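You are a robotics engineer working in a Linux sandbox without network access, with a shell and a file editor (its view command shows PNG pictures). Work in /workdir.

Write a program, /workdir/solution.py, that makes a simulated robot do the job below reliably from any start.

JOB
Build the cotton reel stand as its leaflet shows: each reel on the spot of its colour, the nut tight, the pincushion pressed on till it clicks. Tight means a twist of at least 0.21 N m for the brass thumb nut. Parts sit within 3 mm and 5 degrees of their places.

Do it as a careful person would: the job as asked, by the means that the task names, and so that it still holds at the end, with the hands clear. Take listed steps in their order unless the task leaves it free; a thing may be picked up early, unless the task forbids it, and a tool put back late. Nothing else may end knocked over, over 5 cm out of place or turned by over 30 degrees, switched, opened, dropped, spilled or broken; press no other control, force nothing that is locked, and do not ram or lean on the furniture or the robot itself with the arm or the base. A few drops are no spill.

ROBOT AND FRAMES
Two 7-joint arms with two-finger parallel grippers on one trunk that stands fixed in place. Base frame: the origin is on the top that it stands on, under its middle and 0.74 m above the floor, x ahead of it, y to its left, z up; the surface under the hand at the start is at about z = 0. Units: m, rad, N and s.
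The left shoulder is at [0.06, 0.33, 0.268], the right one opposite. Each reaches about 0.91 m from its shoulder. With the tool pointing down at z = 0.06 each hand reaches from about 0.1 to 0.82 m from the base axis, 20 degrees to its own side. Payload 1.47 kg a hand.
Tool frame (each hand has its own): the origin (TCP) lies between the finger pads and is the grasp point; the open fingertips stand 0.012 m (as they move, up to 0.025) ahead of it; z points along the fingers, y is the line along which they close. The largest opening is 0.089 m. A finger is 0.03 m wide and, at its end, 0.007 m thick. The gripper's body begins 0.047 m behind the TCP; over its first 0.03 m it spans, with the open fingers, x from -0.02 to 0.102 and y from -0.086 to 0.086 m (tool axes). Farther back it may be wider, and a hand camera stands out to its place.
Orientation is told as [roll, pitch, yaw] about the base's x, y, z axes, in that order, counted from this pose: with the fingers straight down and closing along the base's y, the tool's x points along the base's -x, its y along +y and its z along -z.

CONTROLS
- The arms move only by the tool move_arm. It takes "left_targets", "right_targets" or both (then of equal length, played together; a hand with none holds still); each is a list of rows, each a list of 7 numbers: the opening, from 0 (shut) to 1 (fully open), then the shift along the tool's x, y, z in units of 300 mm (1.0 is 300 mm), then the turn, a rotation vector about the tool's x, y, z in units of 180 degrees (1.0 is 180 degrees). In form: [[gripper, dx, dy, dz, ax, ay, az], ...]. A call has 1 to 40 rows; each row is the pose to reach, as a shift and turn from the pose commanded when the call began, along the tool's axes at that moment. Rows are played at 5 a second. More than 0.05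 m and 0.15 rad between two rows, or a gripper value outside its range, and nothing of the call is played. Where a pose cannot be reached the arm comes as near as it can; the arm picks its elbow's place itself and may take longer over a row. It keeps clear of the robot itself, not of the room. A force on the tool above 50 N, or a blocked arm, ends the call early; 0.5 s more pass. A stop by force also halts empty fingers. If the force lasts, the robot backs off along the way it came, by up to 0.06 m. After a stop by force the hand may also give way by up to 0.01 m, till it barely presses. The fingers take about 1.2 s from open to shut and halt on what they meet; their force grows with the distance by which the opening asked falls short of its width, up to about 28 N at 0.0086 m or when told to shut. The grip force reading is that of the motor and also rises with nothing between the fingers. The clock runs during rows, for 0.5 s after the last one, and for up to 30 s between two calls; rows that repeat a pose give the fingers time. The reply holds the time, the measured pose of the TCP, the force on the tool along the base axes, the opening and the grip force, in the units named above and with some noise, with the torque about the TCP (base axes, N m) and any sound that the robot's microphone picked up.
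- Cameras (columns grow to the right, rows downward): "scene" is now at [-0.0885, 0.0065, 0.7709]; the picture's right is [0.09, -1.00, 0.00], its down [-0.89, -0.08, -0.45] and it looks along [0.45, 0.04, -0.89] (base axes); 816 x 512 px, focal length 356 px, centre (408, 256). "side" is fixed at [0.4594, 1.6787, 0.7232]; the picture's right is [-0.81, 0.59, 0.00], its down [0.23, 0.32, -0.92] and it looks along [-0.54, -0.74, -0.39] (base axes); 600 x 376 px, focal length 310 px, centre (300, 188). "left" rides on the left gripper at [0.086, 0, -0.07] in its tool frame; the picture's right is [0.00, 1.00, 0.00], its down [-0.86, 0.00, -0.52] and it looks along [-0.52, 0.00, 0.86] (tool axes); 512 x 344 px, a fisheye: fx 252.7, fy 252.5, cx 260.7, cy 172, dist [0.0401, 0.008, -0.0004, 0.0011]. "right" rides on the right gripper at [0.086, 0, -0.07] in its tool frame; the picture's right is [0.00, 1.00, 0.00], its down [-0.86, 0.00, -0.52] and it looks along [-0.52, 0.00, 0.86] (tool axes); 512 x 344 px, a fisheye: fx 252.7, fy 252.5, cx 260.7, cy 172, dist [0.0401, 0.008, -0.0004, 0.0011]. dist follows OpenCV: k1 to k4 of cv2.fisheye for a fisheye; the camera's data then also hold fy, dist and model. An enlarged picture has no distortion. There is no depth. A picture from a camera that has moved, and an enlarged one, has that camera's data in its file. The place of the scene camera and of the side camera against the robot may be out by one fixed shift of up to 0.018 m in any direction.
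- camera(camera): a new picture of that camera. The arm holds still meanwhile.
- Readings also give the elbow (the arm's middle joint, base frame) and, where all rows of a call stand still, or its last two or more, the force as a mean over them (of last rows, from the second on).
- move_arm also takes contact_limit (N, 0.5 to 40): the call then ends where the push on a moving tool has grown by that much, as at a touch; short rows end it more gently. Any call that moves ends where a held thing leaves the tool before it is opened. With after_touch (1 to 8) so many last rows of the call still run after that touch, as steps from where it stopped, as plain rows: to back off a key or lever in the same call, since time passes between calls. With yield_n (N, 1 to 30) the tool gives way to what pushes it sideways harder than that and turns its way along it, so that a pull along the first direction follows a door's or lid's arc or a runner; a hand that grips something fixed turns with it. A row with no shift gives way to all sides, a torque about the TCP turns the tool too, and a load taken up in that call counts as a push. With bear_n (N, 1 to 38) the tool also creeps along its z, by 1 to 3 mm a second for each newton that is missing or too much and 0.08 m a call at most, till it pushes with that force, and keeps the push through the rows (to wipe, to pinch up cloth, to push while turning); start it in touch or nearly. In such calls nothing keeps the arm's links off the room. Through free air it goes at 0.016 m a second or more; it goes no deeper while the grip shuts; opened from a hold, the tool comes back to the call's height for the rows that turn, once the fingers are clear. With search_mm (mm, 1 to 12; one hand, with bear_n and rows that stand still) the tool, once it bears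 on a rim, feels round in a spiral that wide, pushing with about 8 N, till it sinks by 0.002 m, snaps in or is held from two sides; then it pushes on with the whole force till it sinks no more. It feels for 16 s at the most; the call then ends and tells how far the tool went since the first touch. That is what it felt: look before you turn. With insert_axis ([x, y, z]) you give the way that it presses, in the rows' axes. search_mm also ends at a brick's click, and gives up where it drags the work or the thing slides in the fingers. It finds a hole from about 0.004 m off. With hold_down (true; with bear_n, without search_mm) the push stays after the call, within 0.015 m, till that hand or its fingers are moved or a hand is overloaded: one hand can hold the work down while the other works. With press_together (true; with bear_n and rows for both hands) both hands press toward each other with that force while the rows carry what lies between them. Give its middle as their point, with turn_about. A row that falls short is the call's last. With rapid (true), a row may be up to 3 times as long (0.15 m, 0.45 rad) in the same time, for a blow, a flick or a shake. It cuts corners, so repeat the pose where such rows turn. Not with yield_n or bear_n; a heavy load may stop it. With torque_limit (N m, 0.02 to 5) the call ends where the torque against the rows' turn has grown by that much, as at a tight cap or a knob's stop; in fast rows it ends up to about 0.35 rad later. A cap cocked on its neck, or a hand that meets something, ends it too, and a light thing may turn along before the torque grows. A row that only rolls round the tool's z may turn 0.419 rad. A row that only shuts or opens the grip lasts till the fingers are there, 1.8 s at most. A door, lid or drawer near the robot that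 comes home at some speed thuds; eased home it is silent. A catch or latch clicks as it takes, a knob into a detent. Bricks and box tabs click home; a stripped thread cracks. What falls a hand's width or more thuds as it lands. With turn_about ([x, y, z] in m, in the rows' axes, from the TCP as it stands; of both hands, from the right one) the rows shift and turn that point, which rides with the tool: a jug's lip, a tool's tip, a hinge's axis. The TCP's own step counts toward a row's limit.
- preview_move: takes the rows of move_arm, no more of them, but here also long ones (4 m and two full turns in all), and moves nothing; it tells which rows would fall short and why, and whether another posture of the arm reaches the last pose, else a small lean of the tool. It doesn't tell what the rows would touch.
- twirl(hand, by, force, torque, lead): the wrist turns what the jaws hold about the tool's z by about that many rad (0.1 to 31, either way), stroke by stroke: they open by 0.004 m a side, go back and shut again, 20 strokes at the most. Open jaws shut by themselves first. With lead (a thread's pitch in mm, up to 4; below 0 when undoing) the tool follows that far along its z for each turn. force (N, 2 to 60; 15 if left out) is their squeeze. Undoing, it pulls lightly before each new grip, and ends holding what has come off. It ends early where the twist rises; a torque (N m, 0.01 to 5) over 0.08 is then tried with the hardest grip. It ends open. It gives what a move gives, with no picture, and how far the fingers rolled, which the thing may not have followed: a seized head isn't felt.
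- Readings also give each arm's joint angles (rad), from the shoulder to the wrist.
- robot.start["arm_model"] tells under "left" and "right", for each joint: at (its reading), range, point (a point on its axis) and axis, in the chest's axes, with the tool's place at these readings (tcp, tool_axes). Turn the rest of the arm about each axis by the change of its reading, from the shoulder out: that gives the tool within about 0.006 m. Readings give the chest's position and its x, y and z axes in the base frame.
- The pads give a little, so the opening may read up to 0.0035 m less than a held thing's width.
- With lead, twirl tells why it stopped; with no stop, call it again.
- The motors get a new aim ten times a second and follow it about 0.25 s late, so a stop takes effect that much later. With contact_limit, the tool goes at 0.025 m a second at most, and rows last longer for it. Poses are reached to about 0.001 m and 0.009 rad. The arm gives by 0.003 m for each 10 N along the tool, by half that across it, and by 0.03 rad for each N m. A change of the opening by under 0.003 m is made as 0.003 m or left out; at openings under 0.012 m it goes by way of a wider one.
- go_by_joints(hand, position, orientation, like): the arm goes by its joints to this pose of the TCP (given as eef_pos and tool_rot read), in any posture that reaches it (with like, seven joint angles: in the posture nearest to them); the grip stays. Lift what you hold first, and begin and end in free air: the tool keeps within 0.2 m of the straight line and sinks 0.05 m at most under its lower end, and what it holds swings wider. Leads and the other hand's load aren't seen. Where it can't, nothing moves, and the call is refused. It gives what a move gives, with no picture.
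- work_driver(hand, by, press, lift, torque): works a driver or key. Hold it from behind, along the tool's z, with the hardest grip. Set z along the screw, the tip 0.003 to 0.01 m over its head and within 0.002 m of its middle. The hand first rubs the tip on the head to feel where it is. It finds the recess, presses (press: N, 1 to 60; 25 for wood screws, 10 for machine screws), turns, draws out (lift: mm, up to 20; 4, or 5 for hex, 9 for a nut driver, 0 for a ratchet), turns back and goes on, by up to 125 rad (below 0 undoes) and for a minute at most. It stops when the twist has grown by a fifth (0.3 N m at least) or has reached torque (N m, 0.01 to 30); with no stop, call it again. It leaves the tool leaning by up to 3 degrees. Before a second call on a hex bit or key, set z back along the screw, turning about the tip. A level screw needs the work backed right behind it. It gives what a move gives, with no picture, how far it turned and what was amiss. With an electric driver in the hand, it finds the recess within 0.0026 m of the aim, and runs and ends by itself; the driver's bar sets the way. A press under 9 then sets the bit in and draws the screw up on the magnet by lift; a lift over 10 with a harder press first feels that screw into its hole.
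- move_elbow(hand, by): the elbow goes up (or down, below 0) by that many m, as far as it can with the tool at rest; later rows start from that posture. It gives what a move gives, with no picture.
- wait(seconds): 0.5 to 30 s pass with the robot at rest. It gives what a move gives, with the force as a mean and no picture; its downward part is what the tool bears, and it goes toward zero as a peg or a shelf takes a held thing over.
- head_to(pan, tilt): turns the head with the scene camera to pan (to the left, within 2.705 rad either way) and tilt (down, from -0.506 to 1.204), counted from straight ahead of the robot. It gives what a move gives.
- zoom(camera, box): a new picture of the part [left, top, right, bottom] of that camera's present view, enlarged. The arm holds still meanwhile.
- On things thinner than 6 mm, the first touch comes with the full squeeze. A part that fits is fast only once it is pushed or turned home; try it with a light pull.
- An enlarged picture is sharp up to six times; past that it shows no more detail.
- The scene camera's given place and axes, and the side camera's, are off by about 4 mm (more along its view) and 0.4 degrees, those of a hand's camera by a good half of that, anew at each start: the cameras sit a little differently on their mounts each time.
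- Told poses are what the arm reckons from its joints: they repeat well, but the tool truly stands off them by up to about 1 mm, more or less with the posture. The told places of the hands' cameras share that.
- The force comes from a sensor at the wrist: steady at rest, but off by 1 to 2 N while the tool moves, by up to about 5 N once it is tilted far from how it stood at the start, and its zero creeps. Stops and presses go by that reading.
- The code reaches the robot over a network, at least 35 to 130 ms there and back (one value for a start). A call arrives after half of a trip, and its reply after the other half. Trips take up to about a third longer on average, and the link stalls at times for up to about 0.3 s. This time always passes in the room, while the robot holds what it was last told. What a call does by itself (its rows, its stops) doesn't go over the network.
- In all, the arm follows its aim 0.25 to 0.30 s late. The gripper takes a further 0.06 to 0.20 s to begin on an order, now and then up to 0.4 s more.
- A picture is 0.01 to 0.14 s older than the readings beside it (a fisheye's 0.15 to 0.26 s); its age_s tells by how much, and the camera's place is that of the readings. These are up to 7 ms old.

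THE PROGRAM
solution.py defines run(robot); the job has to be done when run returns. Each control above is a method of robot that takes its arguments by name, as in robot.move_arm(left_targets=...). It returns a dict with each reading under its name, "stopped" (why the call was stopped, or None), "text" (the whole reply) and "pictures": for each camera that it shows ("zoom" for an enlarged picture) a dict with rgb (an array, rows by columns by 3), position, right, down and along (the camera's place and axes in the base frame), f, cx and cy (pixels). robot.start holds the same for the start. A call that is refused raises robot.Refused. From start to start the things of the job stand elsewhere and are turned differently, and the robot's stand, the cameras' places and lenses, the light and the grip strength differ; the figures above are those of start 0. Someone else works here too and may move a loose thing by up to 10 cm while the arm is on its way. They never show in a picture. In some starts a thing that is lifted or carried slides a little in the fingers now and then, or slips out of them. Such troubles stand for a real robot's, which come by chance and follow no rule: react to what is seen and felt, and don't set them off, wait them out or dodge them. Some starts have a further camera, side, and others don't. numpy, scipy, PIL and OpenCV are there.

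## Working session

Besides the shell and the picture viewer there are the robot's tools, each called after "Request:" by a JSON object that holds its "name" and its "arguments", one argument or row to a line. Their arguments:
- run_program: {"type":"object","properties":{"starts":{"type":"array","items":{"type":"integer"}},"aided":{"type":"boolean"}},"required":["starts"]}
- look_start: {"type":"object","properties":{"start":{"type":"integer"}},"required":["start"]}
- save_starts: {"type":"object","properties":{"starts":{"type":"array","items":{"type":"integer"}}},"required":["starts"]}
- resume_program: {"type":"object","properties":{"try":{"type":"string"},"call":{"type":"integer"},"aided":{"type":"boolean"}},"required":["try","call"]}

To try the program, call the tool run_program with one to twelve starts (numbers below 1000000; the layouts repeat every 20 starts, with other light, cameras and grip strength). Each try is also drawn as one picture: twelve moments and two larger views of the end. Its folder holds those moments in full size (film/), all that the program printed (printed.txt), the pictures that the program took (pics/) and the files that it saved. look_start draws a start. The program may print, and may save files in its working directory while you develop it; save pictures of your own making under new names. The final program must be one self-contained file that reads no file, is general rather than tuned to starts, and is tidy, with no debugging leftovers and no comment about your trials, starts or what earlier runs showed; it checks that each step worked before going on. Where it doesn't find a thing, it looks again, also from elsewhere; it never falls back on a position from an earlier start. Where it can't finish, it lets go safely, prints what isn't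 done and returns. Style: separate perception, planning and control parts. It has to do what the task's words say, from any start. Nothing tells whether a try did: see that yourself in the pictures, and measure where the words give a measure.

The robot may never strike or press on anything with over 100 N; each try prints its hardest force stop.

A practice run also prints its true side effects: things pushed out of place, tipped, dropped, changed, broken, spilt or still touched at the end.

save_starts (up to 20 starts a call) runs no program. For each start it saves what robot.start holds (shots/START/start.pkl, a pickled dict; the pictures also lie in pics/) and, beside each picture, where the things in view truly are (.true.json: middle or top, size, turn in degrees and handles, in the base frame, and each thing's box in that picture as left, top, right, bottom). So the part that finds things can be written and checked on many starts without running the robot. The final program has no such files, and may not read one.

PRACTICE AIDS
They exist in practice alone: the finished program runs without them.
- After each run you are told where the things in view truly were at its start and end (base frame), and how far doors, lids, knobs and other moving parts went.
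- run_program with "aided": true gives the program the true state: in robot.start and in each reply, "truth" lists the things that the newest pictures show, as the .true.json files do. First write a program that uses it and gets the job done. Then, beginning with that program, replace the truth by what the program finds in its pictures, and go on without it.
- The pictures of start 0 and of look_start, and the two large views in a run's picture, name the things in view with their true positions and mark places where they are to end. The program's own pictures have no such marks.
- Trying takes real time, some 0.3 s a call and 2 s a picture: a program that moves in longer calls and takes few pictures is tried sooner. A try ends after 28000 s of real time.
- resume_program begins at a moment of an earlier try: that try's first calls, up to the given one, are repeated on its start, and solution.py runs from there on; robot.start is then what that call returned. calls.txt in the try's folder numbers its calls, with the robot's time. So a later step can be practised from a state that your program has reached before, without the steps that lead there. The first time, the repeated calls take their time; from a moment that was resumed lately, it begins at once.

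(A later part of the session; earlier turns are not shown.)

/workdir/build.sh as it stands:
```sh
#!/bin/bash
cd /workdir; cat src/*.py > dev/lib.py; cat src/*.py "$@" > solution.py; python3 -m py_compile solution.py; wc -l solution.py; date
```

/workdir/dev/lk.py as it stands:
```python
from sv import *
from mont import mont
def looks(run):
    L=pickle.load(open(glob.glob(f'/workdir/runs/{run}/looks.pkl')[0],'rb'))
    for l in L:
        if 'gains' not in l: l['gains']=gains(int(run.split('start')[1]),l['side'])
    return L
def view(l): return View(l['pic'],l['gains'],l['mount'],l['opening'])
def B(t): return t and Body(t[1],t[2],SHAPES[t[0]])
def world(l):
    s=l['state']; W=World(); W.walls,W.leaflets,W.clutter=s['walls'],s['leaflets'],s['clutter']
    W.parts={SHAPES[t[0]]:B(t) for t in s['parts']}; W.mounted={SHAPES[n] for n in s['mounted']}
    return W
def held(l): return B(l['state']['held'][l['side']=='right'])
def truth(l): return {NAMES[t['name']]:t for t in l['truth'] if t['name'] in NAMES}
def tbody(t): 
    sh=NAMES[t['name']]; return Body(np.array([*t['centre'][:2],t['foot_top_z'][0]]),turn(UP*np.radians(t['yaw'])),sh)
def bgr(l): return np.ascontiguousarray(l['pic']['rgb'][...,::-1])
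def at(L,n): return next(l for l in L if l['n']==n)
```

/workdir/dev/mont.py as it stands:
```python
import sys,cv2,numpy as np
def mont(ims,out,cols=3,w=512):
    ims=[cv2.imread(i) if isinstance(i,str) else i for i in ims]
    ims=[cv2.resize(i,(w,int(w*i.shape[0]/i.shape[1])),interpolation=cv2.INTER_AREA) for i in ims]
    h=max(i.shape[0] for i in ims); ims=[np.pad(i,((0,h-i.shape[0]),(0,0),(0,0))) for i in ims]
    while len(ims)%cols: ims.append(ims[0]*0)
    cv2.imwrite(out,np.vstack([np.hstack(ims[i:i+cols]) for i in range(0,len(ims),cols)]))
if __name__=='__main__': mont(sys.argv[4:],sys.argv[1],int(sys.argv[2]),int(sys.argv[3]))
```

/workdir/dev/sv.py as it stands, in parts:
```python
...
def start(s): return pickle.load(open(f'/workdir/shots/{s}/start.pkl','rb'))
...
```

```bash
cd /workdir/runs; sed -n '/DROP red/,$p' 022_start25/trace.txt | cut -c1-200 | grep -v "measure .* sup 0.[89]"
```

```text
[119  186.1] == DROP red reel at [0.4062 0.1714 0.203 ] dbase 0.1714
[120  187.5] !! MISHAP dropped on purpose
[129  197.6] == mount red reel
[129  197.6] == search ['red reel']
[141  205.0]     seen red reel [383.1, 364.7, 15.0] lean 90 true ([384.0, 364.0, 15.0], 90)
[147  228.9] == aside red reel
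[153  237.2] grasp left tilt -0.0 yaw -155 [0.3927 0.3444 0.015 ]
[154  237.2]     seen red reel [384.3, 364.9, 15.0] lean 90 true ([384.0, 364.0, 15.0], 90)
[157  242.9]     measure red reel sup 0.37 n 147 d [2.7, 1.1, 0.0] rot [-0.0, 0.0, 4.4]
[157  242.9] !! MISHAP the red reel is not between the fingers
[161  249.3] == mount red reel
[161  249.3] == aside red reel
[164  254.2] grasp left tilt -0.0 yaw -159 [0.3922 0.3438 0.015 ]
[165  254.2] !! MISHAP the red reel is not where it was
[168  260.4] == mount red reel
[168  260.4] == search ['red reel']
[180  268.1]     seen red reel [383.1, 364.7, 15.0] lean 90 true ([384.0, 364.0, 15.0], 90)
[186  295.8] == aside red reel
[189  301.4] grasp left tilt -0.0 yaw -155 [0.3927 0.3444 0.015 ]
[190  301.4]     seen red reel [385.0, 365.2, 15.0] lean 90 true ([384.0, 364.0, 15.0], 90)
[193  307.2]     measure red reel sup 0.38 n 151 d [1.8, 1.1, -0.0] rot [0.0, 0.0, 5.2]
[193  307.2] !! MISHAP the red reel is not between the fingers
[196  312.4] == SKIP red reel 4 attempts at one step failed
[196  312.4] == mount orange reel
[202  321.6] grasp left tilt -0.0 yaw -135 [ 0.4656  0.0329 -0.    ]
[211  337.0]   * move_arm {} [0.2319, 0.1037, 0.1146] F [0.5, -0.1, -0.3] open 0.038 left joints allow a turn about the tool's z of: [3.491, -4.189] | heard: thud
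[211  337.0] == DROP orange reel at [0.2323 0.1045 0.1197] dbase 0.0631
[212  338.4] !! MISHAP dropped on purpose
[219  347.3] == mount orange reel
[228  357.5]     confirm orange r sup 0.01 n 89 d [-0.0, -0.0, -7.1] rot [0.0, 0.0, 0.0]
[228  357.5]     judge 0.12
[231  360.3]     confirm orange r sup 0.01 n 79 d [0.0, -0.0, -4.8] rot [0.0, 0.0, 0.0]
[231  360.3]     judge 0.06
[234  366.1]     confirm orange r sup 0.01 n 90 d [0.0, 0.0, -1.9] rot [0.0, 0.0, 0.0]
[234  366.1]     judge 0.11
[234  366.1] == search ['orange reel']
[245  372.9]     seen orange reel [138.0, 178.3, 22.5] lean 0 true ([138.0, 179.0, 23.0], 180)
[254  422.1] grasp left tilt -0.6 yaw 15 [ 0.138   0.1783 -0.    ]
[255  422.1]     seen orange reel [138.8, 179.2, 22.5] lean 0 true ([138.0, 179.0, 23.0], 180)
[264  434.5]     line_up orange r sup 0.92 n 220 d [-0.8, -0.1, 0.6] rot [-2.6, 1.5, -0.0]
[264  434.5]     track base sup 0.68 n 299 d [-0.2, -0.3, 0.0] rot [0.0, 0.0, -0.0]
[269  440.5]     confirm orange r sup 0.88 n 276 d [0.4, -0.9, -0.3] rot [0.0, 0.0, 0.0]
[269  440.5]     judge 0.96
[272  446.6] == mount yellow reel
[278  454.1] grasp left tilt -0.0 yaw 135 [ 0.4011  0.2179 -0.    ]
[287  464.4]   * move_arm {} [0.3797, 0.1777, 0.2398] F [0.6, 0.5, -0.4] open 0.0392 left joints allow a turn about the tool's z of: [2.967, -4.189] | heard: thud
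[287  464.4] == DROP yellow reel at [0.4017 0.2173 0.203 ] dbase 0.2024
[288  465.7] !! MISHAP dropped on purpose
[292  471.6] == mount yellow reel
[292  471.6] == search ['yellow reel']
[304  479.3]     seen yellow reel [283.9, 294.5, 15.0] lean 90 true ([286.0, 294.0, 15.0], 90)
[310  501.2] == aside yellow reel
[316  529.5] grasp left tilt 0.6 yaw 146 [0.3026 0.282  0.015 ]
[317  529.5]     seen yellow reel [286.9, 293.7, 15.0] lean 90 true ([286.0, 294.0, 15.0], 90)
[320  537.1]     measure yellow r sup 0.63 n 253 d [1.6, -0.4, -1.1] rot [-0.0, -0.0, -0.9]
[330  553.5]   * move_arm {'contact_limit': 4.0} [0.1758, -0.0797, 0.0381] F [0.1, 0.8, 1.1] open 0.0295 left joints allow a turn about the tool's z of: [1.571, -5.934] | stopped in row 3 (left hand):
[341  571.2] grasp right tilt -0.0 yaw -90 [ 0.16 -0.08  0.  ]
[342  571.2]     seen yellow reel [160.3, -80.0, 22.5] lean 0 true ([160.0, -80.0, 23.0], 0)
[354  586.8]     line_up yellow r sup 0.78 n 214 d [-0.2, 0.0, -0.0] rot [-0.1, 0.1, -0.0]
[354  586.8]     track base sup 0.79 n 591 d [0.1, -0.2, 0.0] rot [0.0, 0.0, -0.1]
[359  593.0]     confirm yellow r sup 0.86 n 277 d [-0.0, -0.8, -0.2] rot [0.0, 0.0, 0.0]
[359  593.0]     judge 0.93
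[362  599.5] == mount green reel
[368  607.4] grasp left tilt -0.0 yaw 120 [ 0.4603  0.1235 -0.    ]
[374  614.3]     measure green re sup 0.75 n 209 d [1.1, 0.2, -0.0] rot [0.0, 0.0, 0.0]
[377  619.2] == DROP green reel at [ 0.259  -0.0034  0.103 ] dbase 0.0631
[378  620.6] !! MISHAP dropped on purpose
[383  630.1] == mount green reel
[392  640.6]     confirm green re sup 0.0 n 88 d [0.0, -0.0, -1.3] rot [0.0, 0.0, 0.0]
[392  640.6]     judge 0.09
[398  644.9]     confirm green re sup 0.04 n 88 d [-0.0, -0.0, 0.6] rot [0.0, 0.0, 0.0]
[398  644.9]     judge 0.2
[401  650.4]     confirm green re sup 0.0 n 83 d [-0.0, -0.0, -0.0] rot [0.0, 0.0, 0.0]
[401  650.4]     judge 0.0
[401  650.4] == search ['green reel']
[413  658.9] == sweep green reel
[439  712.4] == SKIP green reel the green reel can't be found
[441  718.6] == mount blue reel
[444  723.6] grasp left tilt -0.0 yaw -165 [ 0.4144  0.3693 -0.    ]
[453  734.2] == DROP blue reel at [0.4239 0.2213 0.103 ] dbase 0.2264
[454  735.7] !! MISHAP dropped on purpose
[458  741.5] == mount blue reel
[458  741.5] == search ['blue reel']
[470  749.0]     seen blue reel [309.9, 251.4, 15.0] lean 90 true ([311.0, 251.0, 15.0], 90)
[482  776.0] grasp left tilt 0.6 yaw -154 [0.2898 0.2414 0.015 ]
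[483  776.0]     seen blue reel [312.1, 251.2, 15.0] lean 90 true ([311.0, 251.0, 15.0], 90)
[492  792.5]     line_up blue ree sup 0.92 n 222 d [-0.5, 0.1, 0.6] rot [-0.0, 0.0, -0.0]
[492  792.5]     track base sup 0.76 n 738 d [-0.4, 0.2, 0.0] rot [0.0, 0.0, -0.0]
[497  799.0]     confirm blue ree sup 0.89 n 268 d [0.1, 0.4, 0.8] rot [0.0, 0.0, 0.0]
[497  799.0]     judge 0.95
[500  806.7] == mount purple reel
[506  814.4] grasp left tilt -0.0 yaw -90 [ 0.4573  0.1984 -0.    ]
[515  824.8]   * move_arm {} [0.3836, 0.1078, 0.1397] F [0.4, 0.5, -0.4] open 0.0376 left joints allow a turn about the tool's z of: [4.712, -1.396] | heard: thud
[515  824.8] == DROP purple reel at [0.4423 0.1711 0.103 ] dbase 0.2015
[516  826.2] !! MISHAP dropped on purpose
[521  834.0] == mount purple reel
[521  834.0] == search ['purple reel']
[533  841.8]     seen purple reel [457.5, 197.7, 22.5] lean 0 true ([458.0, 197.0, 23.0], 0)
[545  867.9] grasp left tilt -0.0 yaw -120 [ 0.4575  0.1977 -0.    ]
[546  867.9]     seen purple reel [459.1, 196.3, 22.5] lean 0 true ([458.0, 197.0, 23.0], 0)
[555  879.9]     line_up purple r sup 0.88 n 215 d [0.1, 0.0, -0.3] rot [-0.3, 0.3, 0.0]
[555  879.9]     track base sup 0.83 n 425 d [0.1, -0.3, 0.0] rot [0.0, 0.0, -0.0]
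[556  881.5] !! MISHAP the left arm fell short
[557  883.0] !! MISHAP the left arm fell short
[557  883.0] == mount purple reel
[560  884.5]     line_up purple r sup 0.87 n 214 d [0.0, -0.2, -0.6] rot [-0.5, 0.5, 0.0]
[560  884.5]     track base sup 0.86 n 426 d [0.3, 0.0, 0.0] rot [0.0, 0.0, 0.0]
[561  886.0] !! MISHAP the left arm fell short
[562  887.6] !! MISHAP the left arm fell short
[562  887.6] == mount purple reel
[565  889.1]     line_up purple r sup 0.89 n 212 d [0.1, -0.2, -0.7] rot [-0.6, 0.6, -0.0]
[565  889.1]     track base sup 0.87 n 419 d [0.1, -0.1, 0.0] rot [0.0, 0.0, -0.0]
[566  890.5] !! MISHAP the left arm fell short
[567  892.1] !! MISHAP the left arm fell short
[567  892.1] == SKIP purple reel 4 attempts at one step failed
[567  892.1] == aside purple reel
[574  902.6]   * move_arm {'contact_limit': 4.0} [0.1792, -0.0793, 0.0357] F [0.2, 0.6, 0.4] open 0.0295 left joints allow a turn about the tool's z of: [5.585, -1.222] | stopped in row 3 (left hand):
[582  915.3] == mount upper tier
[586  922.4] grasp right tilt -0.0 yaw 135 [ 0.4674 -0.2136  0.    ]
[595  935.4]   * move_arm {} [0.3834, -0.0401, 0.2641] F [0.4, 0.1, -0.9] open 0.0317 right joints allow a turn about the tool's z of: [4.014, -2.094] | heard: thud
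[595  935.4] == DROP upper tier at [ 0.4028 -0.0666  0.215 ] dbase 0.177
[596  936.8] !! MISHAP dropped on purpose
[600  943.9] == mount upper tier
[600  943.9] == search ['upper tier']
[612  952.0]     seen upper tier [416.3, -85.9, 22.0] lean 0 true ([410.0, -85.0, 31.0], 10)
[612  952.0]     seen upper tier [416.3, -85.9, 22.0] lean 0 true ([410.0, -85.0, 31.0], 10)
[620  981.7] grasp right tilt -0.0 yaw 135 [ 0.4163 -0.0859  0.    ]
[621  981.7] !! MISHAP the upper tier is not where it was
[624  987.8] == mount upper tier
[624  987.8] == search ['upper tier']
[636  995.2]     seen upper tier [416.3, -86.0, 22.0] lean 0 true ([410.0, -85.0, 31.0], 10)
[648 1018.4] grasp right tilt -0.0 yaw 135 [ 0.4163 -0.086   0.    ]
[649 1018.4] !! MISHAP the upper tier is not where it was
[653 1025.9] == mount upper tier
[653 1025.9] == search ['upper tier']
[665 1033.6]     seen upper tier [416.3, -86.0, 22.0] lean 0 true ([410.0, -85.0, 31.0], 10)
[677 1059.7] grasp right tilt -0.0 yaw 135 [ 0.4163 -0.086   0.    ]
[678 1059.7] !! MISHAP the upper tier is not where it was
[682 1067.9] end cpu 291
```

```bash
cd /workdir/runs; sed -n '552,570p' 022_start25/calls.txt | cut -c1-250; cd ../dev; python3 - <<'E'
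from lk import *
L=looks('022_start25')
for n in (555,560,565):
    l=at(L,n); v=view(l); print(n,v.tool.origin,v.tool.yaw,l['state']['joints'][0])
print(start(5)['arm_model']['left']['range'])
print(start(5)['left_joint angles'])
E
cd ../runs; sed -n '/DROP red/,$p' 022_start29/trace.txt | cut -c1-200 | grep -v "measure .* sup 0.[89]\|line_up .* sup 0.[89]\|judge 0.9\|confirm .* sup 0.[789]\|track base"
```

```text
552 876.9 s move_arm
553 877.1 s preview_move
554 879.9 s move_arm
555 879.9 s zoom
556 881.5 s move_arm
557 883.0 s move_arm
558 883.2 s preview_move
559 884.5 s move_arm
560 884.6 s zoom
561 886.0 s move_arm
562 887.6 s move_arm
563 887.8 s preview_move
564 889.1 s move_arm
565 889.1 s zoom
566 890.5 s move_arm
567 892.1 s move_arm
568 893.3 s preview_move
569 895.1 s move_arm
570 896.4 s go_by_joints
555 [0.3386 0.0734 0.1151] -2.3546329883958013 [ 0.298 -0.133  0.45   2.531  0.082  0.737  1.47 ]
560 [0.338  0.0732 0.115 ] -2.355041271328815 [ 0.293 -0.136  0.457  2.534  0.086  0.733  1.47 ]
565 [0.3388 0.0733 0.1149] -2.364724383019124 [ 0.286 -0.138  0.461  2.536  0.093  0.726  1.45 ]
[[-3.05433, 3.05433], [-2.02458, 2.05949], [-3.05433, 3.05433], [-0.05236, 3.15905], [-3.05433, 3.05433], [-1.65806, 3.10669], [-3.05433, 3.05433]]
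[1.141, -0.681, -0.651, 2.201, -0.391, 1.517, -2.513]
[162  312.2] == DROP red reel at [0.311  0.0459 0.128 ] dbase 0.0695
[163  313.6] !! MISHAP dropped on purpose
[167  324.2] == mount red reel
[173  332.7]     confirm red reel sup 0.06 n 268 d [-1.6, -0.0, -2.8] rot [0.0, 0.0, 0.0]
[173  332.7]     judge 0.28
[176  334.8]     confirm red reel sup 0.06 n 268 d [-0.4, -0.0, 2.0] rot [0.0, 0.0, 0.0]
[176  334.8]     judge 0.16
[179  339.9]     confirm red reel sup 0.04 n 272 d [-0.0, 2.8, 2.6] rot [0.0, 0.0, 0.0]
[179  339.9]     judge 0.16
[179  339.9] == search ['red reel']
[189  347.3]     seen red reel [102.3, 184.2, 15.0] lean 90 true ([104.0, 184.0, 15.0], 90)
[202  385.9] grasp left tilt 0.6 yaw 145 [0.1207 0.1713 0.015 ]
[203  385.9]     seen red reel [103.7, 184.0, 15.0] lean 90 true ([104.0, 184.0, 15.0], 90)
[206  395.0]     measure red reel sup 0.61 n 247 d [1.4, -0.0, -1.0] rot [0.0, -0.0, 0.8]
[226  423.7] == mount orange reel
[229  428.2] grasp left tilt -0.0 yaw -120 [ 0.3576  0.3583 -0.    ]
[236  436.6]   * move_arm {} [0.3579, 0.3581, 0.1263] F [-0.1, 0.3, -0.5] open 0.0 left joints allow a turn about the tool's z of: [4.887, -2.967] | stopped in row 5 (left hand): the held thing left t
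[236  436.6] !! MISHAP the left arm was stopped: stopped in row 5 (left hand): the held thing left the tool; the commanded pose is now the measured one
[240  442.1] == mount orange reel
[240  442.1] == search ['orange reel']
[251  450.1]     seen orange reel [357.8, 359.5, 22.5] lean 0 true ([358.0, 360.0, 23.0], 0)
[260  480.6] grasp left tilt -0.0 yaw -120 [ 0.3578  0.3595 -0.    ]
[261  480.6]     seen orange reel [357.9, 359.1, 22.5] lean 0 true ([358.0, 360.0, 23.0], 0)
[269  494.2]   * move_arm {} [0.438, 0.206, 0.1402] F [0.2, 0.4, -0.1] open 0.0381 left joints allow a turn about the tool's z of: [2.094, -3.84] | heard: thud
[269  494.2] == DROP orange reel at [0.4288 0.2398 0.103 ] dbase 0.1874
[270  496.1] !! MISHAP dropped on purpose
[275  504.5] == mount orange reel
[275  504.5] == search ['orange reel']
[286  512.6]     seen orange reel [459.6, 247.3, 15.0] lean 90 true ([461.0, 248.0, 15.0], 90)
[297  547.8] grasp left tilt 0.6 yaw 12 [0.4376 0.2427 0.015 ]
[298  547.8]     seen orange reel [460.3, 248.1, 15.0] lean 90 true ([461.0, 248.0, 15.0], 90)
[318  580.3] == mount yellow reel
[321  594.3] grasp left tilt -0.3 yaw 15 [ 0.2002  0.1842 -0.    ]
[325  599.1]     measure yellow r sup 0.01 n 246 d [5.6, -4.1, 1.7] rot [0.0, 0.0, 0.0]
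[325  599.1] !! MISHAP the yellow reel is not between the fingers
[328  604.8] == mount yellow reel
[331  617.8] grasp left tilt -0.3 yaw 15 [ 0.2009  0.1842 -0.    ]
[332  617.8] !! MISHAP things round the yellow reel have moved
[335  624.6] == mount yellow reel
[341  632.2] grasp left tilt -0.0 yaw 120 [ 0.2595  0.1789 -0.    ]
[350  644.5] == DROP yellow reel at [0.4337 0.091  0.103 ] dbase 0.0638
[351  646.1] !! MISHAP dropped on purpose
[356  655.0] == mount yellow reel
[362  662.9]     confirm yellow r sup 0.0 n 107 d [-0.0, -0.0, -2.5] rot [0.0, 0.0, 0.0]
[362  662.9]     judge 0.07
[365  665.1]     confirm yellow r sup 0.03 n 103 d [2.6, 0.0, 1.6] rot [0.0, 0.0, 0.0]
[365  665.1]     judge 0.18
[368  669.4]     confirm yellow r sup 0.11 n 124 d [1.1, -0.0, -3.0] rot [0.0, 0.0, 0.0]
[368  669.4]     judge 0.35
[368  669.4] == search ['yellow reel']
[378  676.8] == sweep yellow reel
[395  723.6] == SKIP yellow reel the yellow reel can't be found
[397  731.1] == mount green reel
[401  737.5] grasp left tilt -0.0 yaw -120 [0.4569 0.3865 0.    ]
[410  747.6]   * move_arm {} [0.4556, 0.3273, 0.1395] F [0.0, 0.6, 0.1] open 0.04 left joints allow a turn about the tool's z of: [3.665, -2.443] | heard: thud
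[410  747.6] == DROP green reel at [0.4566 0.3843 0.103 ] dbase 0.3341
[411  749.1] !! MISHAP dropped on purpose
[416  756.2] == mount green reel
[416  756.2] == search ['green reel']
[428  764.7]     seen green reel [453.6, 384.1, 22.5] lean 0 true ([455.0, 385.0, 23.0], 0)
[437  790.0] grasp left tilt -0.0 yaw -150 [ 0.4536  0.3841 -0.    ]
[438  790.0]     seen green reel [454.6, 384.9, 22.5] lean 0 true ([455.0, 385.0, 23.0], 0)
[455  812.2]     judge 0.74
[458  818.3] == mount blue reel
[461  824.5] grasp right tilt -0.0 yaw 120 [ 0.4703 -0.0969 -0.    ]
[470  835.7]   * move_arm {} [0.4578, -0.07, 0.2405] F [-1.0, -0.3, -0.2] open 0.04 right joints allow a turn about the tool's z of: [1.396, -4.538] | heard: thud
[470  835.7] == DROP blue reel at [ 0.4707 -0.0972  0.203 ] dbase 0.1813
[471  837.3] !! MISHAP dropped on purpose
[475  843.8] == mount blue reel
[475  843.8] == search ['blue reel']
[487  852.4]     seen blue reel [467.5, -95.7, 22.5] lean 0 true ([469.0, -95.0, 23.0], 0)
[498  883.1] grasp right tilt -0.0 yaw 75 [ 0.4675 -0.0957  0.    ]
[499  883.1]     seen blue reel [467.7, -94.9, 22.5] lean 0 true ([469.0, -95.0, 23.0], 0)
[516  906.9]     judge 0.86
[519  914.1] == mount purple reel
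[528  925.8] grasp left tilt -0.0 yaw 165 [ 0.2457  0.0166 -0.    ]
[537  937.1] == DROP purple reel at [0.3226 0.0275 0.078 ] dbase 0.0646
[538  938.5] !! MISHAP dropped on purpose
[545  949.2] == mount purple reel
[551  958.0]     confirm purple r sup 0.11 n 123 d [0.0, -0.0, -3.7] rot [0.0, 0.0, 0.0]
[551  958.0]     judge 0.34
[554  960.1]     confirm purple r sup 0.0 n 124 d [-0.0, -0.0, -2.8] rot [0.0, 0.0, 0.0]
[554  960.1]     judge 0.07
[557  966.2]     confirm purple r sup 0.02 n 121 d [0.0, -0.0, -7.0] rot [0.0, 0.0, 0.0]
[557  966.2]     judge 0.2
[557  966.2] == search ['purple reel']
[568  973.3]     seen purple reel [249.1, -10.2, 15.0] lean 90 true ([250.0, -9.0, 15.0], 90)
[580 1002.2] grasp left tilt 0.6 yaw 72 [ 0.242  -0.0315  0.015 ]
[581 1002.2]     seen purple reel [250.5, -9.7, 15.0] lean 90 true ([250.0, -9.0, 15.0], 90)
[584 1009.7]     measure purple r sup 0.52 n 255 d [1.0, 0.7, -0.7] rot [0.0, -0.0, 1.0]
[586 1011.3]     measure purple r sup 0.63 n 208 d [1.8, 0.4, -1.2] rot [0.0, 0.0, 0.7]
[604 1039.0] == mount upper tier
[613 1051.0] grasp left tilt -0.0 yaw -150 [ 0.3346 -0.1169  0.    ]
[622 1061.4] == DROP upper tier at [ 0.3357 -0.1161  0.2148] dbase 0.1807
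[623 1062.6] !! MISHAP dropped on purpose
[630 1073.4] == mount upper tier
[630 1073.4] == search ['upper tier']
[642 1081.5]     seen upper tier [334.5, -116.2, 22.0] lean 0 true ([335.0, -115.0, 22.0], 0)
[654 1107.4] grasp right tilt -0.0 yaw 165 [ 0.3345 -0.1162  0.    ]
[655 1107.4]     seen upper tier [334.7, -116.2, 22.0] lean 0 true ([335.0, -115.0, 22.0], 0)
[660 1114.5]     measure upper ti sup 0.68 n 177 d [0.2, 0.9, -0.0] rot [0.0, 0.0, -0.4]
[672 1138.2] == squared -0.0102
[672 1138.2] == mount small white reel
[678 1147.1] grasp right tilt -0.0 yaw 180 [ 0.4899 -0.2159  0.    ]
[687 1158.6]   * move_arm {} [0.4589, -0.0841, 0.219] F [-0.3, -1.1, 0.2] open 0.034 right joints allow a turn about the tool's z of: [3.491, -2.443] | heard: thud
[687 1158.6] == DROP small white reel at [ 0.4776 -0.1312  0.1904] dbase 0.2151
[688 1160.0] !! MISHAP dropped on purpose
[693 1167.8] == mount small white reel
[693 1167.8] == search ['small white reel']
[705 1176.3]     seen small white reel [484.9, -168.3, 16.0] lean 0 true ([486.0, -167.0, 16.0], 0)
[714 1213.0] grasp right tilt -0.0 yaw -15 [ 0.4849 -0.1683 -0.    ]
[715 1213.0]     seen small white reel [485.3, -167.6, 16.0] lean 0 true ([486.0, -167.0, 16.0], 0)
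[724 1225.0]     track upper ti sup 0.75 n 244 d [0.0, 0.1, 0.0] rot [0.0, 0.0, -0.1]
[732 1237.3] == mount small black reel
[741 1250.4] grasp left tilt -0.0 yaw 180 [ 0.1668 -0.0402  0.    ]
[750 1262.8] == DROP small black reel at [0.3975 0.0912 0.1845] dbase 0.0364
[751 1264.2] !! MISHAP dropped on purpose
[758 1273.7] == mount small black reel
[773 1292.4] == mount small pink reel
[779 1304.4] grasp left tilt -0.0 yaw 60 [ 0.2527 -0.2362  0.    ]
[786 1312.4] == aside small pink reel
[793 1324.8]   * move_arm {'contact_limit': 4.0} [0.2004, 0.1002, 0.0295] F [0.4, 0.1, 0.2] open 0.0259 left joints allow a turn about the tool's z of: [2.793, -4.538] | stopped in row 3 (left hand): 
[808 1345.6] grasp left tilt -0.0 yaw 90 [0.2 0.1 0. ]
[818 1358.2]     track upper ti sup 0.97 n 76 d [0.2, 0.2, 0.0] rot [0.0, 0.0, 0.4]
[829 1373.0] == TWIST -0.0048
[836 1381.8]     track upper ti sup 0.79 n 544 d [0.1, 0.7, 0.0] rot [0.0, 0.0, 1.6]
[843 1390.7]     track upper ti sup 0.83 n 564 d [-1.0, -0.4, 0.0] rot [0.0, 0.0, 2.4]
[843 1390.7] !! MISHAP the upper tier is still turned
[854 1407.1]     track upper ti sup 0.81 n 570 d [0.2, -0.1, 0.0] rot [0.0, 0.0, 0.3]
[861 1416.0]     track upper ti sup 0.71 n 593 d [-0.4, 0.7, 0.0] rot [0.0, 0.0, 2.2]
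[864 1422.8] == squared -0.1123
[864 1422.8] == TWISTED -0.1123
[864 1422.8] == mount thumb nut
[873 1435.4] grasp left tilt -0.0 yaw 120 [ 0.2314 -0.0661  0.    ]
[882 1446.5] == DROP thumb nut at [0.3776 0.0604 0.2148] dbase 0.0015
[883 1447.9] !! MISHAP dropped on purpose
[890 1457.3] == mount thumb nut
[896 1465.0]     confirm thumb nu sup 0.02 n 51 d [0.0, 0.0, 2.0] rot [0.0, 0.0, 0.0]
[896 1465.0]     judge 0.02
[899 1467.1]     confirm thumb nu sup 0.0 n 59 d [0.0, -0.0, -5.4] rot [0.0, 0.0, 0.0]
[899 1467.1]     judge 0.02
[902 1471.4]     confirm thumb nu sup 0.01 n 52 d [0.0, -0.0, -2.2] rot [0.0, 0.0, 0.0]
[902 1471.4]     judge 0.02
[902 1471.4] == search ['thumb nut']
[913 1478.7] == sweep thumb nut
[937 1514.1] end cpu 329
```

```bash
cd /workdir && ./build.sh && wc -l solution.py src/*.py && ls runs | tail -8 && cat src/00_head.py
```

```text
2265 solution.py
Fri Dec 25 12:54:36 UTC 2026
  2265 solution.py
   287 src/00_head.py
   549 src/10_perception.py
   150 src/15_world.py
   515 src/20_planning.py
   226 src/30_control.py
   538 src/40_task.py
  4530 total
020_start8
021_start13
021_start2
021_start4
021_start7
022_start25
022_start29
022_start32
"""Builds the cotton reel stand in the order of its leaflet.

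The column goes on the rod, the six large reels on their spots, then the upper tier, the three
small reels, the thumb nut and the pincushion. The file has five parts: the kit's description,
perception, planning, control, and the job that ties them together. Units are m, rad and N.
"""
import copy
import itertools
import re
from dataclasses import dataclass, replace
from functools import lru_cache, partial
from typing import NamedTuple

import cv2
import numpy as np
from scipy.optimize import least_squares
from scipy.spatial.distance import cdist
from scipy.spatial.transform import Rotation

# ======================================================================================
# The kit and the hand
# ======================================================================================

UP = np.array([0.0, 0.0, 1.0])


def turn(vector):
    """The rotation matrix of a rotation vector."""
    return cv2.Rodrigues(np.asarray(vector, float))[0]


def rotation_vector(matrix):
    return Rotation.from_matrix(matrix).as_rotvec()


def wrap(angle):
    return (angle + np.pi) % (2 * np.pi) - np.pi


def heading(angle):
    """The level unit vector at this angle from the base's x."""
    return np.array([np.cos(angle), np.sin(angle), 0.0])


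RING = np.array([heading(a) for a in np.arange(48) * np.pi / 24])
FLATS = 0.001                                   # a part on its side lies this much lower


def ball(centre, radius):
    """Six points that span a ball."""
    return centre + radius * np.vstack([np.eye(3), -np.eye(3)])


class Solid(NamedTuple):
    """A cone frustum, or a flat disc, parallel to the axis of its part."""
    material: str
    r0: float
    z0: float
    r1: float
    z1: float
    x: float = 0.0
    y: float = 0.0

    def placed(self, frame):
        """The solid of an upright part that stands at this frame."""
        x, y, rise = frame.point([self.x, self.y, 0.0])
        return self._replace(z0=self.z0 + rise, z1=self.z1 + rise, x=x, y=y)


@dataclass(frozen=True, eq=False)
class Shape:
    """A part, with its origin in the middle of its foot and z along its bore."""
    name: str
    solids: tuple
    radius: float
    height: float
    grip_width: float = 0.0
    grip_height: float = 0.0                    # where the finger pads take it
    reversible: bool = True                     # both ends are alike
    pins: tuple = ()                            # (colour, x, y, z) of each spot with its pin
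    leans: tuple = (np.pi / 2,)                 # how it may come to rest after a fall


@dataclass(frozen=True)
class Frame:
    """A place with its axes, which are the columns of a matrix."""
    origin: np.ndarray
    axes: np.ndarray

    def point(self, local):
        return self.origin + np.asarray(local) @ self.axes.T

    def carry(self, inner):
        """A frame or body that is given in this frame, as it lies outside of it."""
        return replace(inner, origin=self.point(inner.origin), axes=self.axes @ inner.axes)

    def inverse(self):
        return Frame(-self.origin @ self.axes, self.axes.T)

    def shifted(self, shift):
        return replace(self, origin=self.origin + shift)

    def at_height(self, z):
        return self.shifted(UP * (z - self.origin[2]))

    def turned(self, rotation, pivot):
        return replace(self, origin=pivot + rotation @ (self.origin - pivot),
                       axes=rotation @ self.axes)

    def gap_to(self, other):
        """The distance and the angle between two frames."""
        return (np.linalg.norm(other.origin - self.origin),
                np.linalg.norm(rotation_vector(self.axes.T @ other.axes)))

    def is_near(self, other, distance=0.008, angle=0.12):
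        return bool(np.all(np.less(self.gap_to(other), (distance, angle))))

    @property
    def yaw(self):
        return np.arctan2(-self.axes[0, 1], self.axes[1, 1])


@dataclass(frozen=True)
class Body(Frame):
    """A part at a place."""
    shape: Shape

    @property
    def middle(self):
        return self.point(UP * self.shape.height / 2)

    @property
    def upright(self):
        return self.axes[2, 2] > 0.95

    @property
    def bottom(self):
        """The z of its lowest point."""
        rise, spread = self.axes[2, 2], np.hypot(*self.axes[:2, 2])
        return self.origin[2] + min(0.0, *(z * rise - (r - FLATS) * spread
                                           for s in self.shape.solids
                                           for r, z in ((s.r0, s.z0), (s.r1, s.z1))))

    def resting_on(self, level):
        return self.shifted(UP * (level - self.bottom))

    def facing(self, eye):
        """The same body; of two like ends, the one towards the eye is its top."""
        if self.shape.reversible and (eye - self.middle) @ self.axes[:, 2] < 0:
            return self.turned(turn(self.axes[:, 0] * np.pi), self.middle)
        return self

    def rim_points(self):
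        """Points round its foot, its middle and its top."""
        return self.point(np.vstack([RING[::3] * self.shape.radius + UP * z
                                     for z in np.linspace(0, self.shape.height, 3)]))

    def posts(self):
        """Upright cylinders (x, y, radius, top) that hold it."""
        shape = self.shape
        if not self.upright:
            top = self.rim_points()[:, 2].max()
            return [(*self.point(UP * z)[:2], shape.radius, top)
                    for z in np.linspace(0, shape.height, 5)]
        solids = [s for s in shape.solids if s.z1 > s.z0] if shape.pins else [
            Solid("", shape.radius, 0.0, shape.radius, shape.height)]
        return [(*self.point([s.x, s.y, 0.0])[:2], max(s.r0, s.r1), self.origin[2] + s.z1)
                for s in solids]

    def pin(self, colour):
        """The foot of the pin on the spot of this colour."""
        return next(self.point([x, y, z]) for name, x, y, z in self.shape.pins if name == colour)


def post_distances(posts, points, radii=0.0):
    """For each post, how near the nearest of the spheres is."""
    beside = np.hypot(points[:, :1] - posts[:, 0], points[:, 1:2] - posts[:, 1]) - posts[:, 2]
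    above = points[:, 2:] - posts[:, 3]
    outside = np.where((beside > 0) & (above > 0), np.hypot(beside, above),
                       np.maximum(beside, above))
    return (outside - np.reshape(radii, (-1, 1))).min(0)


def _disc(material, radius, z, x=0.0, y=0.0):
    return Solid(material, radius, z, radius, z, x, y)


def _turned(material, *profile):
    return tuple(Solid(material, *a, *b) for a, b in zip(profile, profile[1:]))


def _reel(name, colour, radius, height, label):
    flange, thread = 0.0033, radius - 0.0014
    solids = (_turned("wood", (radius, 0.0008), (radius, flange))
              + _turned(colour, (thread, flange), (thread, height - flange))
              + _turned("wood", (radius, height - flange), (radius, height - 0.0008))
              + (_disc(colour, label, height), _disc("wood", 0.0049, height),
                 _disc("bore", 0.0036, height)))
    return Shape(name, solids, radius, height, 2 * radius, 0.55 * height)


def _spots(colours, first, ring, radius, z, tip):
    """Coloured spots in a ring, each with a pin: their solids and their places."""
    angles = first + 2 * np.pi * np.arange(len(colours)) / len(colours)
    pins = tuple((c, ring * np.cos(a), ring * np.sin(a), z) for c, a in zip(colours, angles))
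    solids = tuple(_disc(c, radius, z, x, y) for c, x, y, _ in pins)
    return solids + tuple(Solid("steel", 0.003, z, 0.003, tip, x, y) for _, x, y, _ in pins), pins


LARGE_COLOURS = ("red", "orange", "yellow", "green", "blue", "purple")
SMALL_COLOURS = ("white", "black", "pink")
BASE_TOP, BASE_PIN_TIP, ROD_TIP = 0.026, 0.060, 0.179
TIER_TOP, TIER_PIN_TIP = 0.008, 0.030
THREAD_PITCH_MM, THREAD_START = 1.25, 0.1575   # the nut slides freely down to its thread
CUSHION_SOCKET = 0.010

_base_spots, _base_pins = _spots(LARGE_COLOURS, 0.0, 0.064, 0.0192, BASE_TOP, BASE_PIN_TIP)
_tier_spots, _tier_pins = _spots(SMALL_COLOURS, np.pi / 6, 0.0372, 0.0155, TIER_TOP, TIER_PIN_TIP)

BASE = Shape("base", _turned("wood", (0.088, 0.003), (0.088, 0.021), (0.084, BASE_TOP))
             + _base_spots + _turned("steel", (0.004, BASE_TOP), (0.004, ROD_TIP)),
             0.088, BASE_TOP, reversible=False, pins=_base_pins, leans=())
COLUMN = Shape("column", _turned("wood", (0.013, 0.001), (0.013, 0.079))
               + (_disc("bore", 0.0043, 0.08),), 0.013, 0.08, 0.026, 0.071)
TIER = Shape("upper tier", _turned("wood", (0.054, 0.0008), (0.054, 0.0072)) + _tier_spots
             + _turned("wood", (0.0115, TIER_TOP), (0.0115, 0.044))
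             + (_disc("bore", 0.0043, 0.044),), 0.054, 0.044, 0.023, 0.037, False, _tier_pins, ())
NUT = Shape("thumb nut", _turned("brass", (0.0146, 0.004), (0.0146, 0.014))
            + (_disc("thread", 0.0043, 0.014),), 0.015, 0.014, 0.030, 0.014)
CUSHION = Shape("pincushion", _turned("wood", (0.0204, 0.0), (0.0204, 0.0117))
                + _turned("velvet", (0.0208, 0.0117), (0.0238, 0.0184), (0.0226, 0.0288),
                          (0.0122, 0.0372)), 0.024, 0.038, 0.048, 0.016, False, leans=(1.85, np.pi))
LARGE_REELS = {c: _reel(f"{c} reel", c, 0.016, 0.045, 0.0129) for c in LARGE_COLOURS}
SMALL_REELS = {c: _reel(f"small {c} reel", c, 0.013, 0.032, 0.010) for c in SMALL_COLOURS}
LOOSE_PARTS = (COLUMN, *LARGE_REELS.values(), TIER, *SMALL_REELS.values(), NUT, CUSHION)
ON_THE_ROD = {COLUMN: BASE_TOP, TIER: BASE_TOP + COLUMN.height,
              NUT: BASE_TOP + COLUMN.height + TIER.height, CUSHION: ROD_TIP - CUSHION_SOCKET}
SPOT_COLOUR = {shape: colour for colour, shape in (LARGE_REELS | SMALL_REELS).items()}
HOST = {shape: BASE if step <= LOOSE_PARTS.index(TIER) else TIER
        for step, shape in enumerate(LOOSE_PARTS)}


def seat_on(host, shape):
    """A part at its place on the base or the tier."""
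    if shape in ON_THE_ROD:
        return Body(host.at_height(ON_THE_ROD[shape]).origin, host.axes, shape)
    return Body(host.pin(SPOT_COLOUR[shape]), host.axes, shape)


LEAFLET_WIDTH, LEAFLET_HEIGHT, LEAFLET_LEAN = 0.425, 0.265, 0.155


def leaflet_distances(foot, points):
    """How far points are from a leaflet and the room behind it, by the middle of its foot."""
    x, y, z = np.moveaxis(points - foot, -1, 0)
    before = (z * LEAFLET_LEAN - x * LEAFLET_HEIGHT) / np.hypot(LEAFLET_LEAN, LEAFLET_HEIGHT)
    return np.max([before, abs(y) - LEAFLET_WIDTH / 2, z - LEAFLET_HEIGHT], axis=0)


TOOL_DOWN = np.diag([-1.0, 1.0, -1.0])
FULL_OPENING = 0.0888
FINGER_TIP = 0.0235                             # ahead of the TCP
PAD = np.array([0.0, 0.0, 0.012])               # the point of the pads that is put on a part
HAND_CAMERA = Frame(np.array([0.0857, 0.0, -0.070]),
                    turn([0.0, -0.5437, 0.0]) @ turn(UP * np.pi / 2))


def finger_boxes(opening):
    """Fingers and their links as (low corner, high corner) in the tool's frame."""
    half = opening / 2
    one = (((-0.015, half, 0.005), (0.015, half + 0.007, FINGER_TIP)),
           ((-0.008, half, 0.005), (0.008, half + 0.015, 0.015)),
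           ((-0.016, half, -0.016), (0.016, half + 0.015, 0.005)),
           ((-0.015, half - 0.002, -0.047), (0.015, half + 0.022, -0.016)),
           ((-0.007, half + 0.015, -0.075), (0.007, min(half + 0.051, 0.087), -0.032)))
    other = tuple(((x0, -y1, z0), (x1, -y0, z1)) for (x0, y0, z0), (x1, y1, z1) in one)
    return one + other


HAND_BOXES = (((-0.025, -0.052, -0.085), (0.025, 0.052, -0.047)),       # housing
              ((-0.032, -0.050, -0.120), (0.032, 0.050, -0.085)),
              ((-0.038, -0.046, -0.150), (0.038, 0.046, -0.120)),
              ((-0.057, -0.017, -0.126), (-0.030, 0.017, -0.080)),      # block on its back
              ((0.035, -0.006, -0.130), (0.080, 0.006, -0.090)),        # camera stalk
              ((0.074, -0.018, -0.102), (0.110, 0.018, -0.064)))        # camera
```

```bash
cd /workdir && cat src/30_control.py
```

```text
# ======================================================================================
# Control
# ======================================================================================

MOST_ROWS = 40
SETTLE_ROWS = 2                                 # a picture is up to 0.26 s old
SCENE_ZOOM = 2.5


class Mishap(Exception):
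    """A step went wrong in a way that a new attempt may mend."""


class Link:
    """The robot, with its latest readings."""

    def __init__(self, robot):
        self.robot = robot
        self.readings = dict(robot.start)
        self.heard_click = False

    def call(self, control, **arguments):
        try:
            reply = getattr(self.robot, control)(**arguments)
        except self.robot.Refused as refusal:
            raise Mishap(f"{control} was refused: {refusal}") from refusal
        if control != "preview_move":
            self.readings.update(reply)
            self.heard_click |= bool(re.search(r"heard:.*(snap|click)", reply["text"]))
        return reply

    def picture(self, camera, box=None):
        if box is None:
            return self.call("camera", camera=camera)["pictures"][camera]
        return self.call("zoom", camera=camera, box=[int(v) for v in box])["pictures"]["zoom"]


class Head:
    """The scene camera."""

    def __init__(self, link):
        self.link = link
        self.gains = white_balance(link.robot.start["pictures"]["scene"]["rgb"])
        self.shift = np.zeros(3)                # how far its told place is out

    def aim(self, pan):
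        self.link.call("head_to", pan=pan, tilt=1.1)

    def look(self):
        return self.view_of(self.link.picture("scene"))

    def look_closely(self, points):
        """The whole picture, made sharper round the points by four enlarged pictures."""
        whole = self.link.picture("scene")
        camera = self.view_of(whole).camera
        size = np.array(camera.size)
        pixels = np.clip(camera.project(points), 0, size)
        low, high = pixels.min(0), pixels.max(0)
        tile = np.minimum(size * ((high - low) / size).max() * 0.51, size)
        mosaic = dict(whole, **{key: whole[key] * SCENE_ZOOM for key in ("f", "cx", "cy")})
        canvas = cv2.resize(whole["rgb"], None, fx=SCENE_ZOOM, fy=SCENE_ZOOM)
        for corner in itertools.product(*zip(low, high - tile)):
            corner = np.clip(corner, 0, size - tile)
            part = self.link.picture("scene", [*corner, *(corner + tile)])
            scale = mosaic["f"] / part["f"]
            warp = [[scale, 0, mosaic["cx"] - 0.5 - scale * (part["cx"] - 0.5)],
                    [0, scale, mosaic["cy"] - 0.5 - scale * (part["cy"] - 0.5)]]
            cv2.warpAffine(part["rgb"], np.array(warp), canvas.shape[1::-1], canvas,
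                           borderMode=cv2.BORDER_TRANSPARENT)
        return dict(mosaic, rgb=canvas)

    def view_of(self, picture):
        return View(dict(picture, position=np.add(picture["position"], self.shift)), self.gains)


class Arm:
    """One arm with its fingers and its camera."""

    def __init__(self, link, side):
        self.link, self.side = link, side
        start = link.robot.start
        self.chain = Chain(start["arm_model"][side], start["chest position"])
        self.lens = start["pictures"][side]
        self.gains = white_balance(self.lens["rgb"])
        self.mount_error = np.zeros(6)
        self.calibrated = False                 # only then does it aim well enough for a pin
        self.pose = self.measured_pose          # as commanded: rows count from here
        self.width = min(self.opening, FULL_OPENING)
        self.held = None                        # the part in the fingers, in the tool's frame
        self.refused = []                       # targets that the robot would not go to

    def reading(self, name):
        return np.array(self.link.readings[f"{self.side}_{name}"])

    @property
    def measured_pose(self):
        rotation = Rotation.from_euler("xyz", self.reading("tool_rot")).as_matrix()
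        return Frame(self.reading("eef_pos"), rotation @ TOOL_DOWN)

    @property
    def opening(self):
        return float(self.reading("opening"))

    @property
    def posture(self):
        return self.chain.posture(self.reading("joint angles"))

    def _rows(self, poses):
        rows, previous = [], np.zeros(3)
        for pose in map(self.pose.inverse().carry, poses):
            spin = rotation_vector(pose.axes)
            if np.linalg.norm(spin - previous) > np.pi:         # more than half a turn
                spin = spin * (1 - 2 * np.pi / np.linalg.norm(spin))
            previous = spin
            rows.append([self.width / FULL_OPENING, *(pose.origin / 0.3), *(spin / np.pi)])
        return {f"{self.side}_targets": np.array(rows).tolist()}

    def can_follow(self, poses):
        """Asks the robot whether it would reach all of the poses."""
        stride = -(-len(poses) // MOST_ROWS)
        reply = self.link.call("preview_move", **self._rows(poses[::-stride][::-1]))
        return f"{self.side} hand would fall short" not in reply["text"]

    def play(self, poses, **limits):
        """Plays one call's rows and keeps track of the commanded pose."""
        start, goal = self.pose, poses[-1]
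        reply = self.link.call("move_arm", **self._rows(poses), **limits)
        self.pose, measured = goal, self.measured_pose
        if "row's line" in reply["text"]:
            way = goal.origin - start.origin
            self.pose = goal.shifted(way * ((measured.origin - goal.origin) @ way)
                                     / max(way @ way, 1e-12))
        distance, angle = self.pose.gap_to(measured)
        if "measured one" in reply["text"] or distance > 0.004 or angle > 0.025:
            self.pose = measured
        return reply

    def travel(self, poses):
        """Follows the poses through free air and comes to rest."""
        poses = poses + poses[-1:] * SETTLE_ROWS
        for first in range(0, len(poses), MOST_ROWS):
            reply = self.play(poses[first:first + MOST_ROWS])
            if reply["stopped"]:
                raise Mishap(f"the {self.side} arm was stopped: {reply['stopped']}")
        if self.measured_pose.gap_to(poses[-1])[0] > 0.004:
            raise Mishap(f"the {self.side} arm fell short")

    def follow(self, way):
        """Takes the steps of a way as far as the robot agrees; tells whether it got there."""
        for kind, leg in itertools.groupby(way.steps, type):
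            leg = list(leg)
            descent = line(way.above, way.target) if leg[-1] is way.steps[-1] else []
            if kind is not Posture and self.can_follow(leg + descent):
                self.travel(leg)
            elif kind is not Posture or not self.take_posture(leg[-1]):
                self.refused.append(way.target)
                return False
        return True

    def rise(self, height):
        self.travel(line(self.pose, self.pose.shifted(UP * height)))

    def feel_towards(self, goal, force, step=0.012):
        """Goes straight and slowly to the goal, or till the push has grown by the force."""
        return self.play(line(self.pose, goal, step)[:MOST_ROWS], contact_limit=force)

    def feel_round(self):
        """Bears down on a rim and feels round it till the held part sinks."""
        down = (-self.pose.axes[2]).tolist()
        reply = self.play([self.pose] * 3, bear_n=8, search_mm=3, insert_axis=down)
        self.pose = self.measured_pose
        return reply

    def set_width(self, width):
        """Opens the fingers to a width; 0 grips."""
        self.width = min(width, FULL_OPENING)
        self.play([self.pose])

    def holds(self, held):
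        """Whether the fingers stand as far apart as a part in them is wide.

        A part that was taken askew may have turned square.
        """
        shape = held.shape
        least = shape.grip_width if is_square(held) else min(shape.grip_width, shape.height)
        return least - 0.006 < self.opening < gripped_width(held) + 0.003

    def let_go(self, clearance):
        self.set_width(open_width(self.held, clearance))
        self.held = None

    def take_posture(self, posture):
        """Moves the elbow while the tool stays where it is; tells whether the robot agreed."""
        orientation = Rotation.from_matrix(self.pose.axes @ TOOL_DOWN).as_euler("xyz")
        try:
            self.link.call("go_by_joints", hand=self.side, position=self.pose.origin.tolist(),
                           orientation=orientation.tolist(), like=posture.joints.tolist())
        except Mishap:
            return False
        return True

    def screw_down(self, torque):
        """Turns a nut along its thread; tells whether it came to take the torque."""
        for _ in range(8):
            stopped = self.link.call("twirl", hand=self.side, by=9.0, torque=torque,
                                     lead=THREAD_PITCH_MM)["stopped"]
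            self.pose, self.width = self.measured_pose, min(self.opening, FULL_OPENING)
            if stopped:
                return "torque asked" in stopped
        return False

    def look(self, points):
        """An enlarged picture of the hand's camera that holds the points, as far as it can."""
        local = self.measured_pose.carry(HAND_CAMERA).inverse().point(points)
        local[:, 2] = np.maximum(local[:, 2], 0.01)
        lens, size = self.lens, np.array(self.lens["rgb"].shape[1::-1])
        matrix = np.array([[lens["f"], 0, lens["cx"]], [0, lens["fy"], lens["cy"]], [0, 0, 1]])
        pixels = cv2.fisheye.distortPoints((local[:, :2] / local[:, 2:])[None], matrix,
                                           np.array(lens["dist"], float))[0]
        low, high = np.clip([pixels.min(0), pixels.max(0)], 0, size)
        side = np.clip((high - low).max(), 90, size.min())
        corner = np.clip((low + high - side) / 2, 0, size - side)
        picture = self.link.picture(self.side, [*corner, *(corner + side)])
        return View(picture, self.gains, self.mount_error, self.opening)
```

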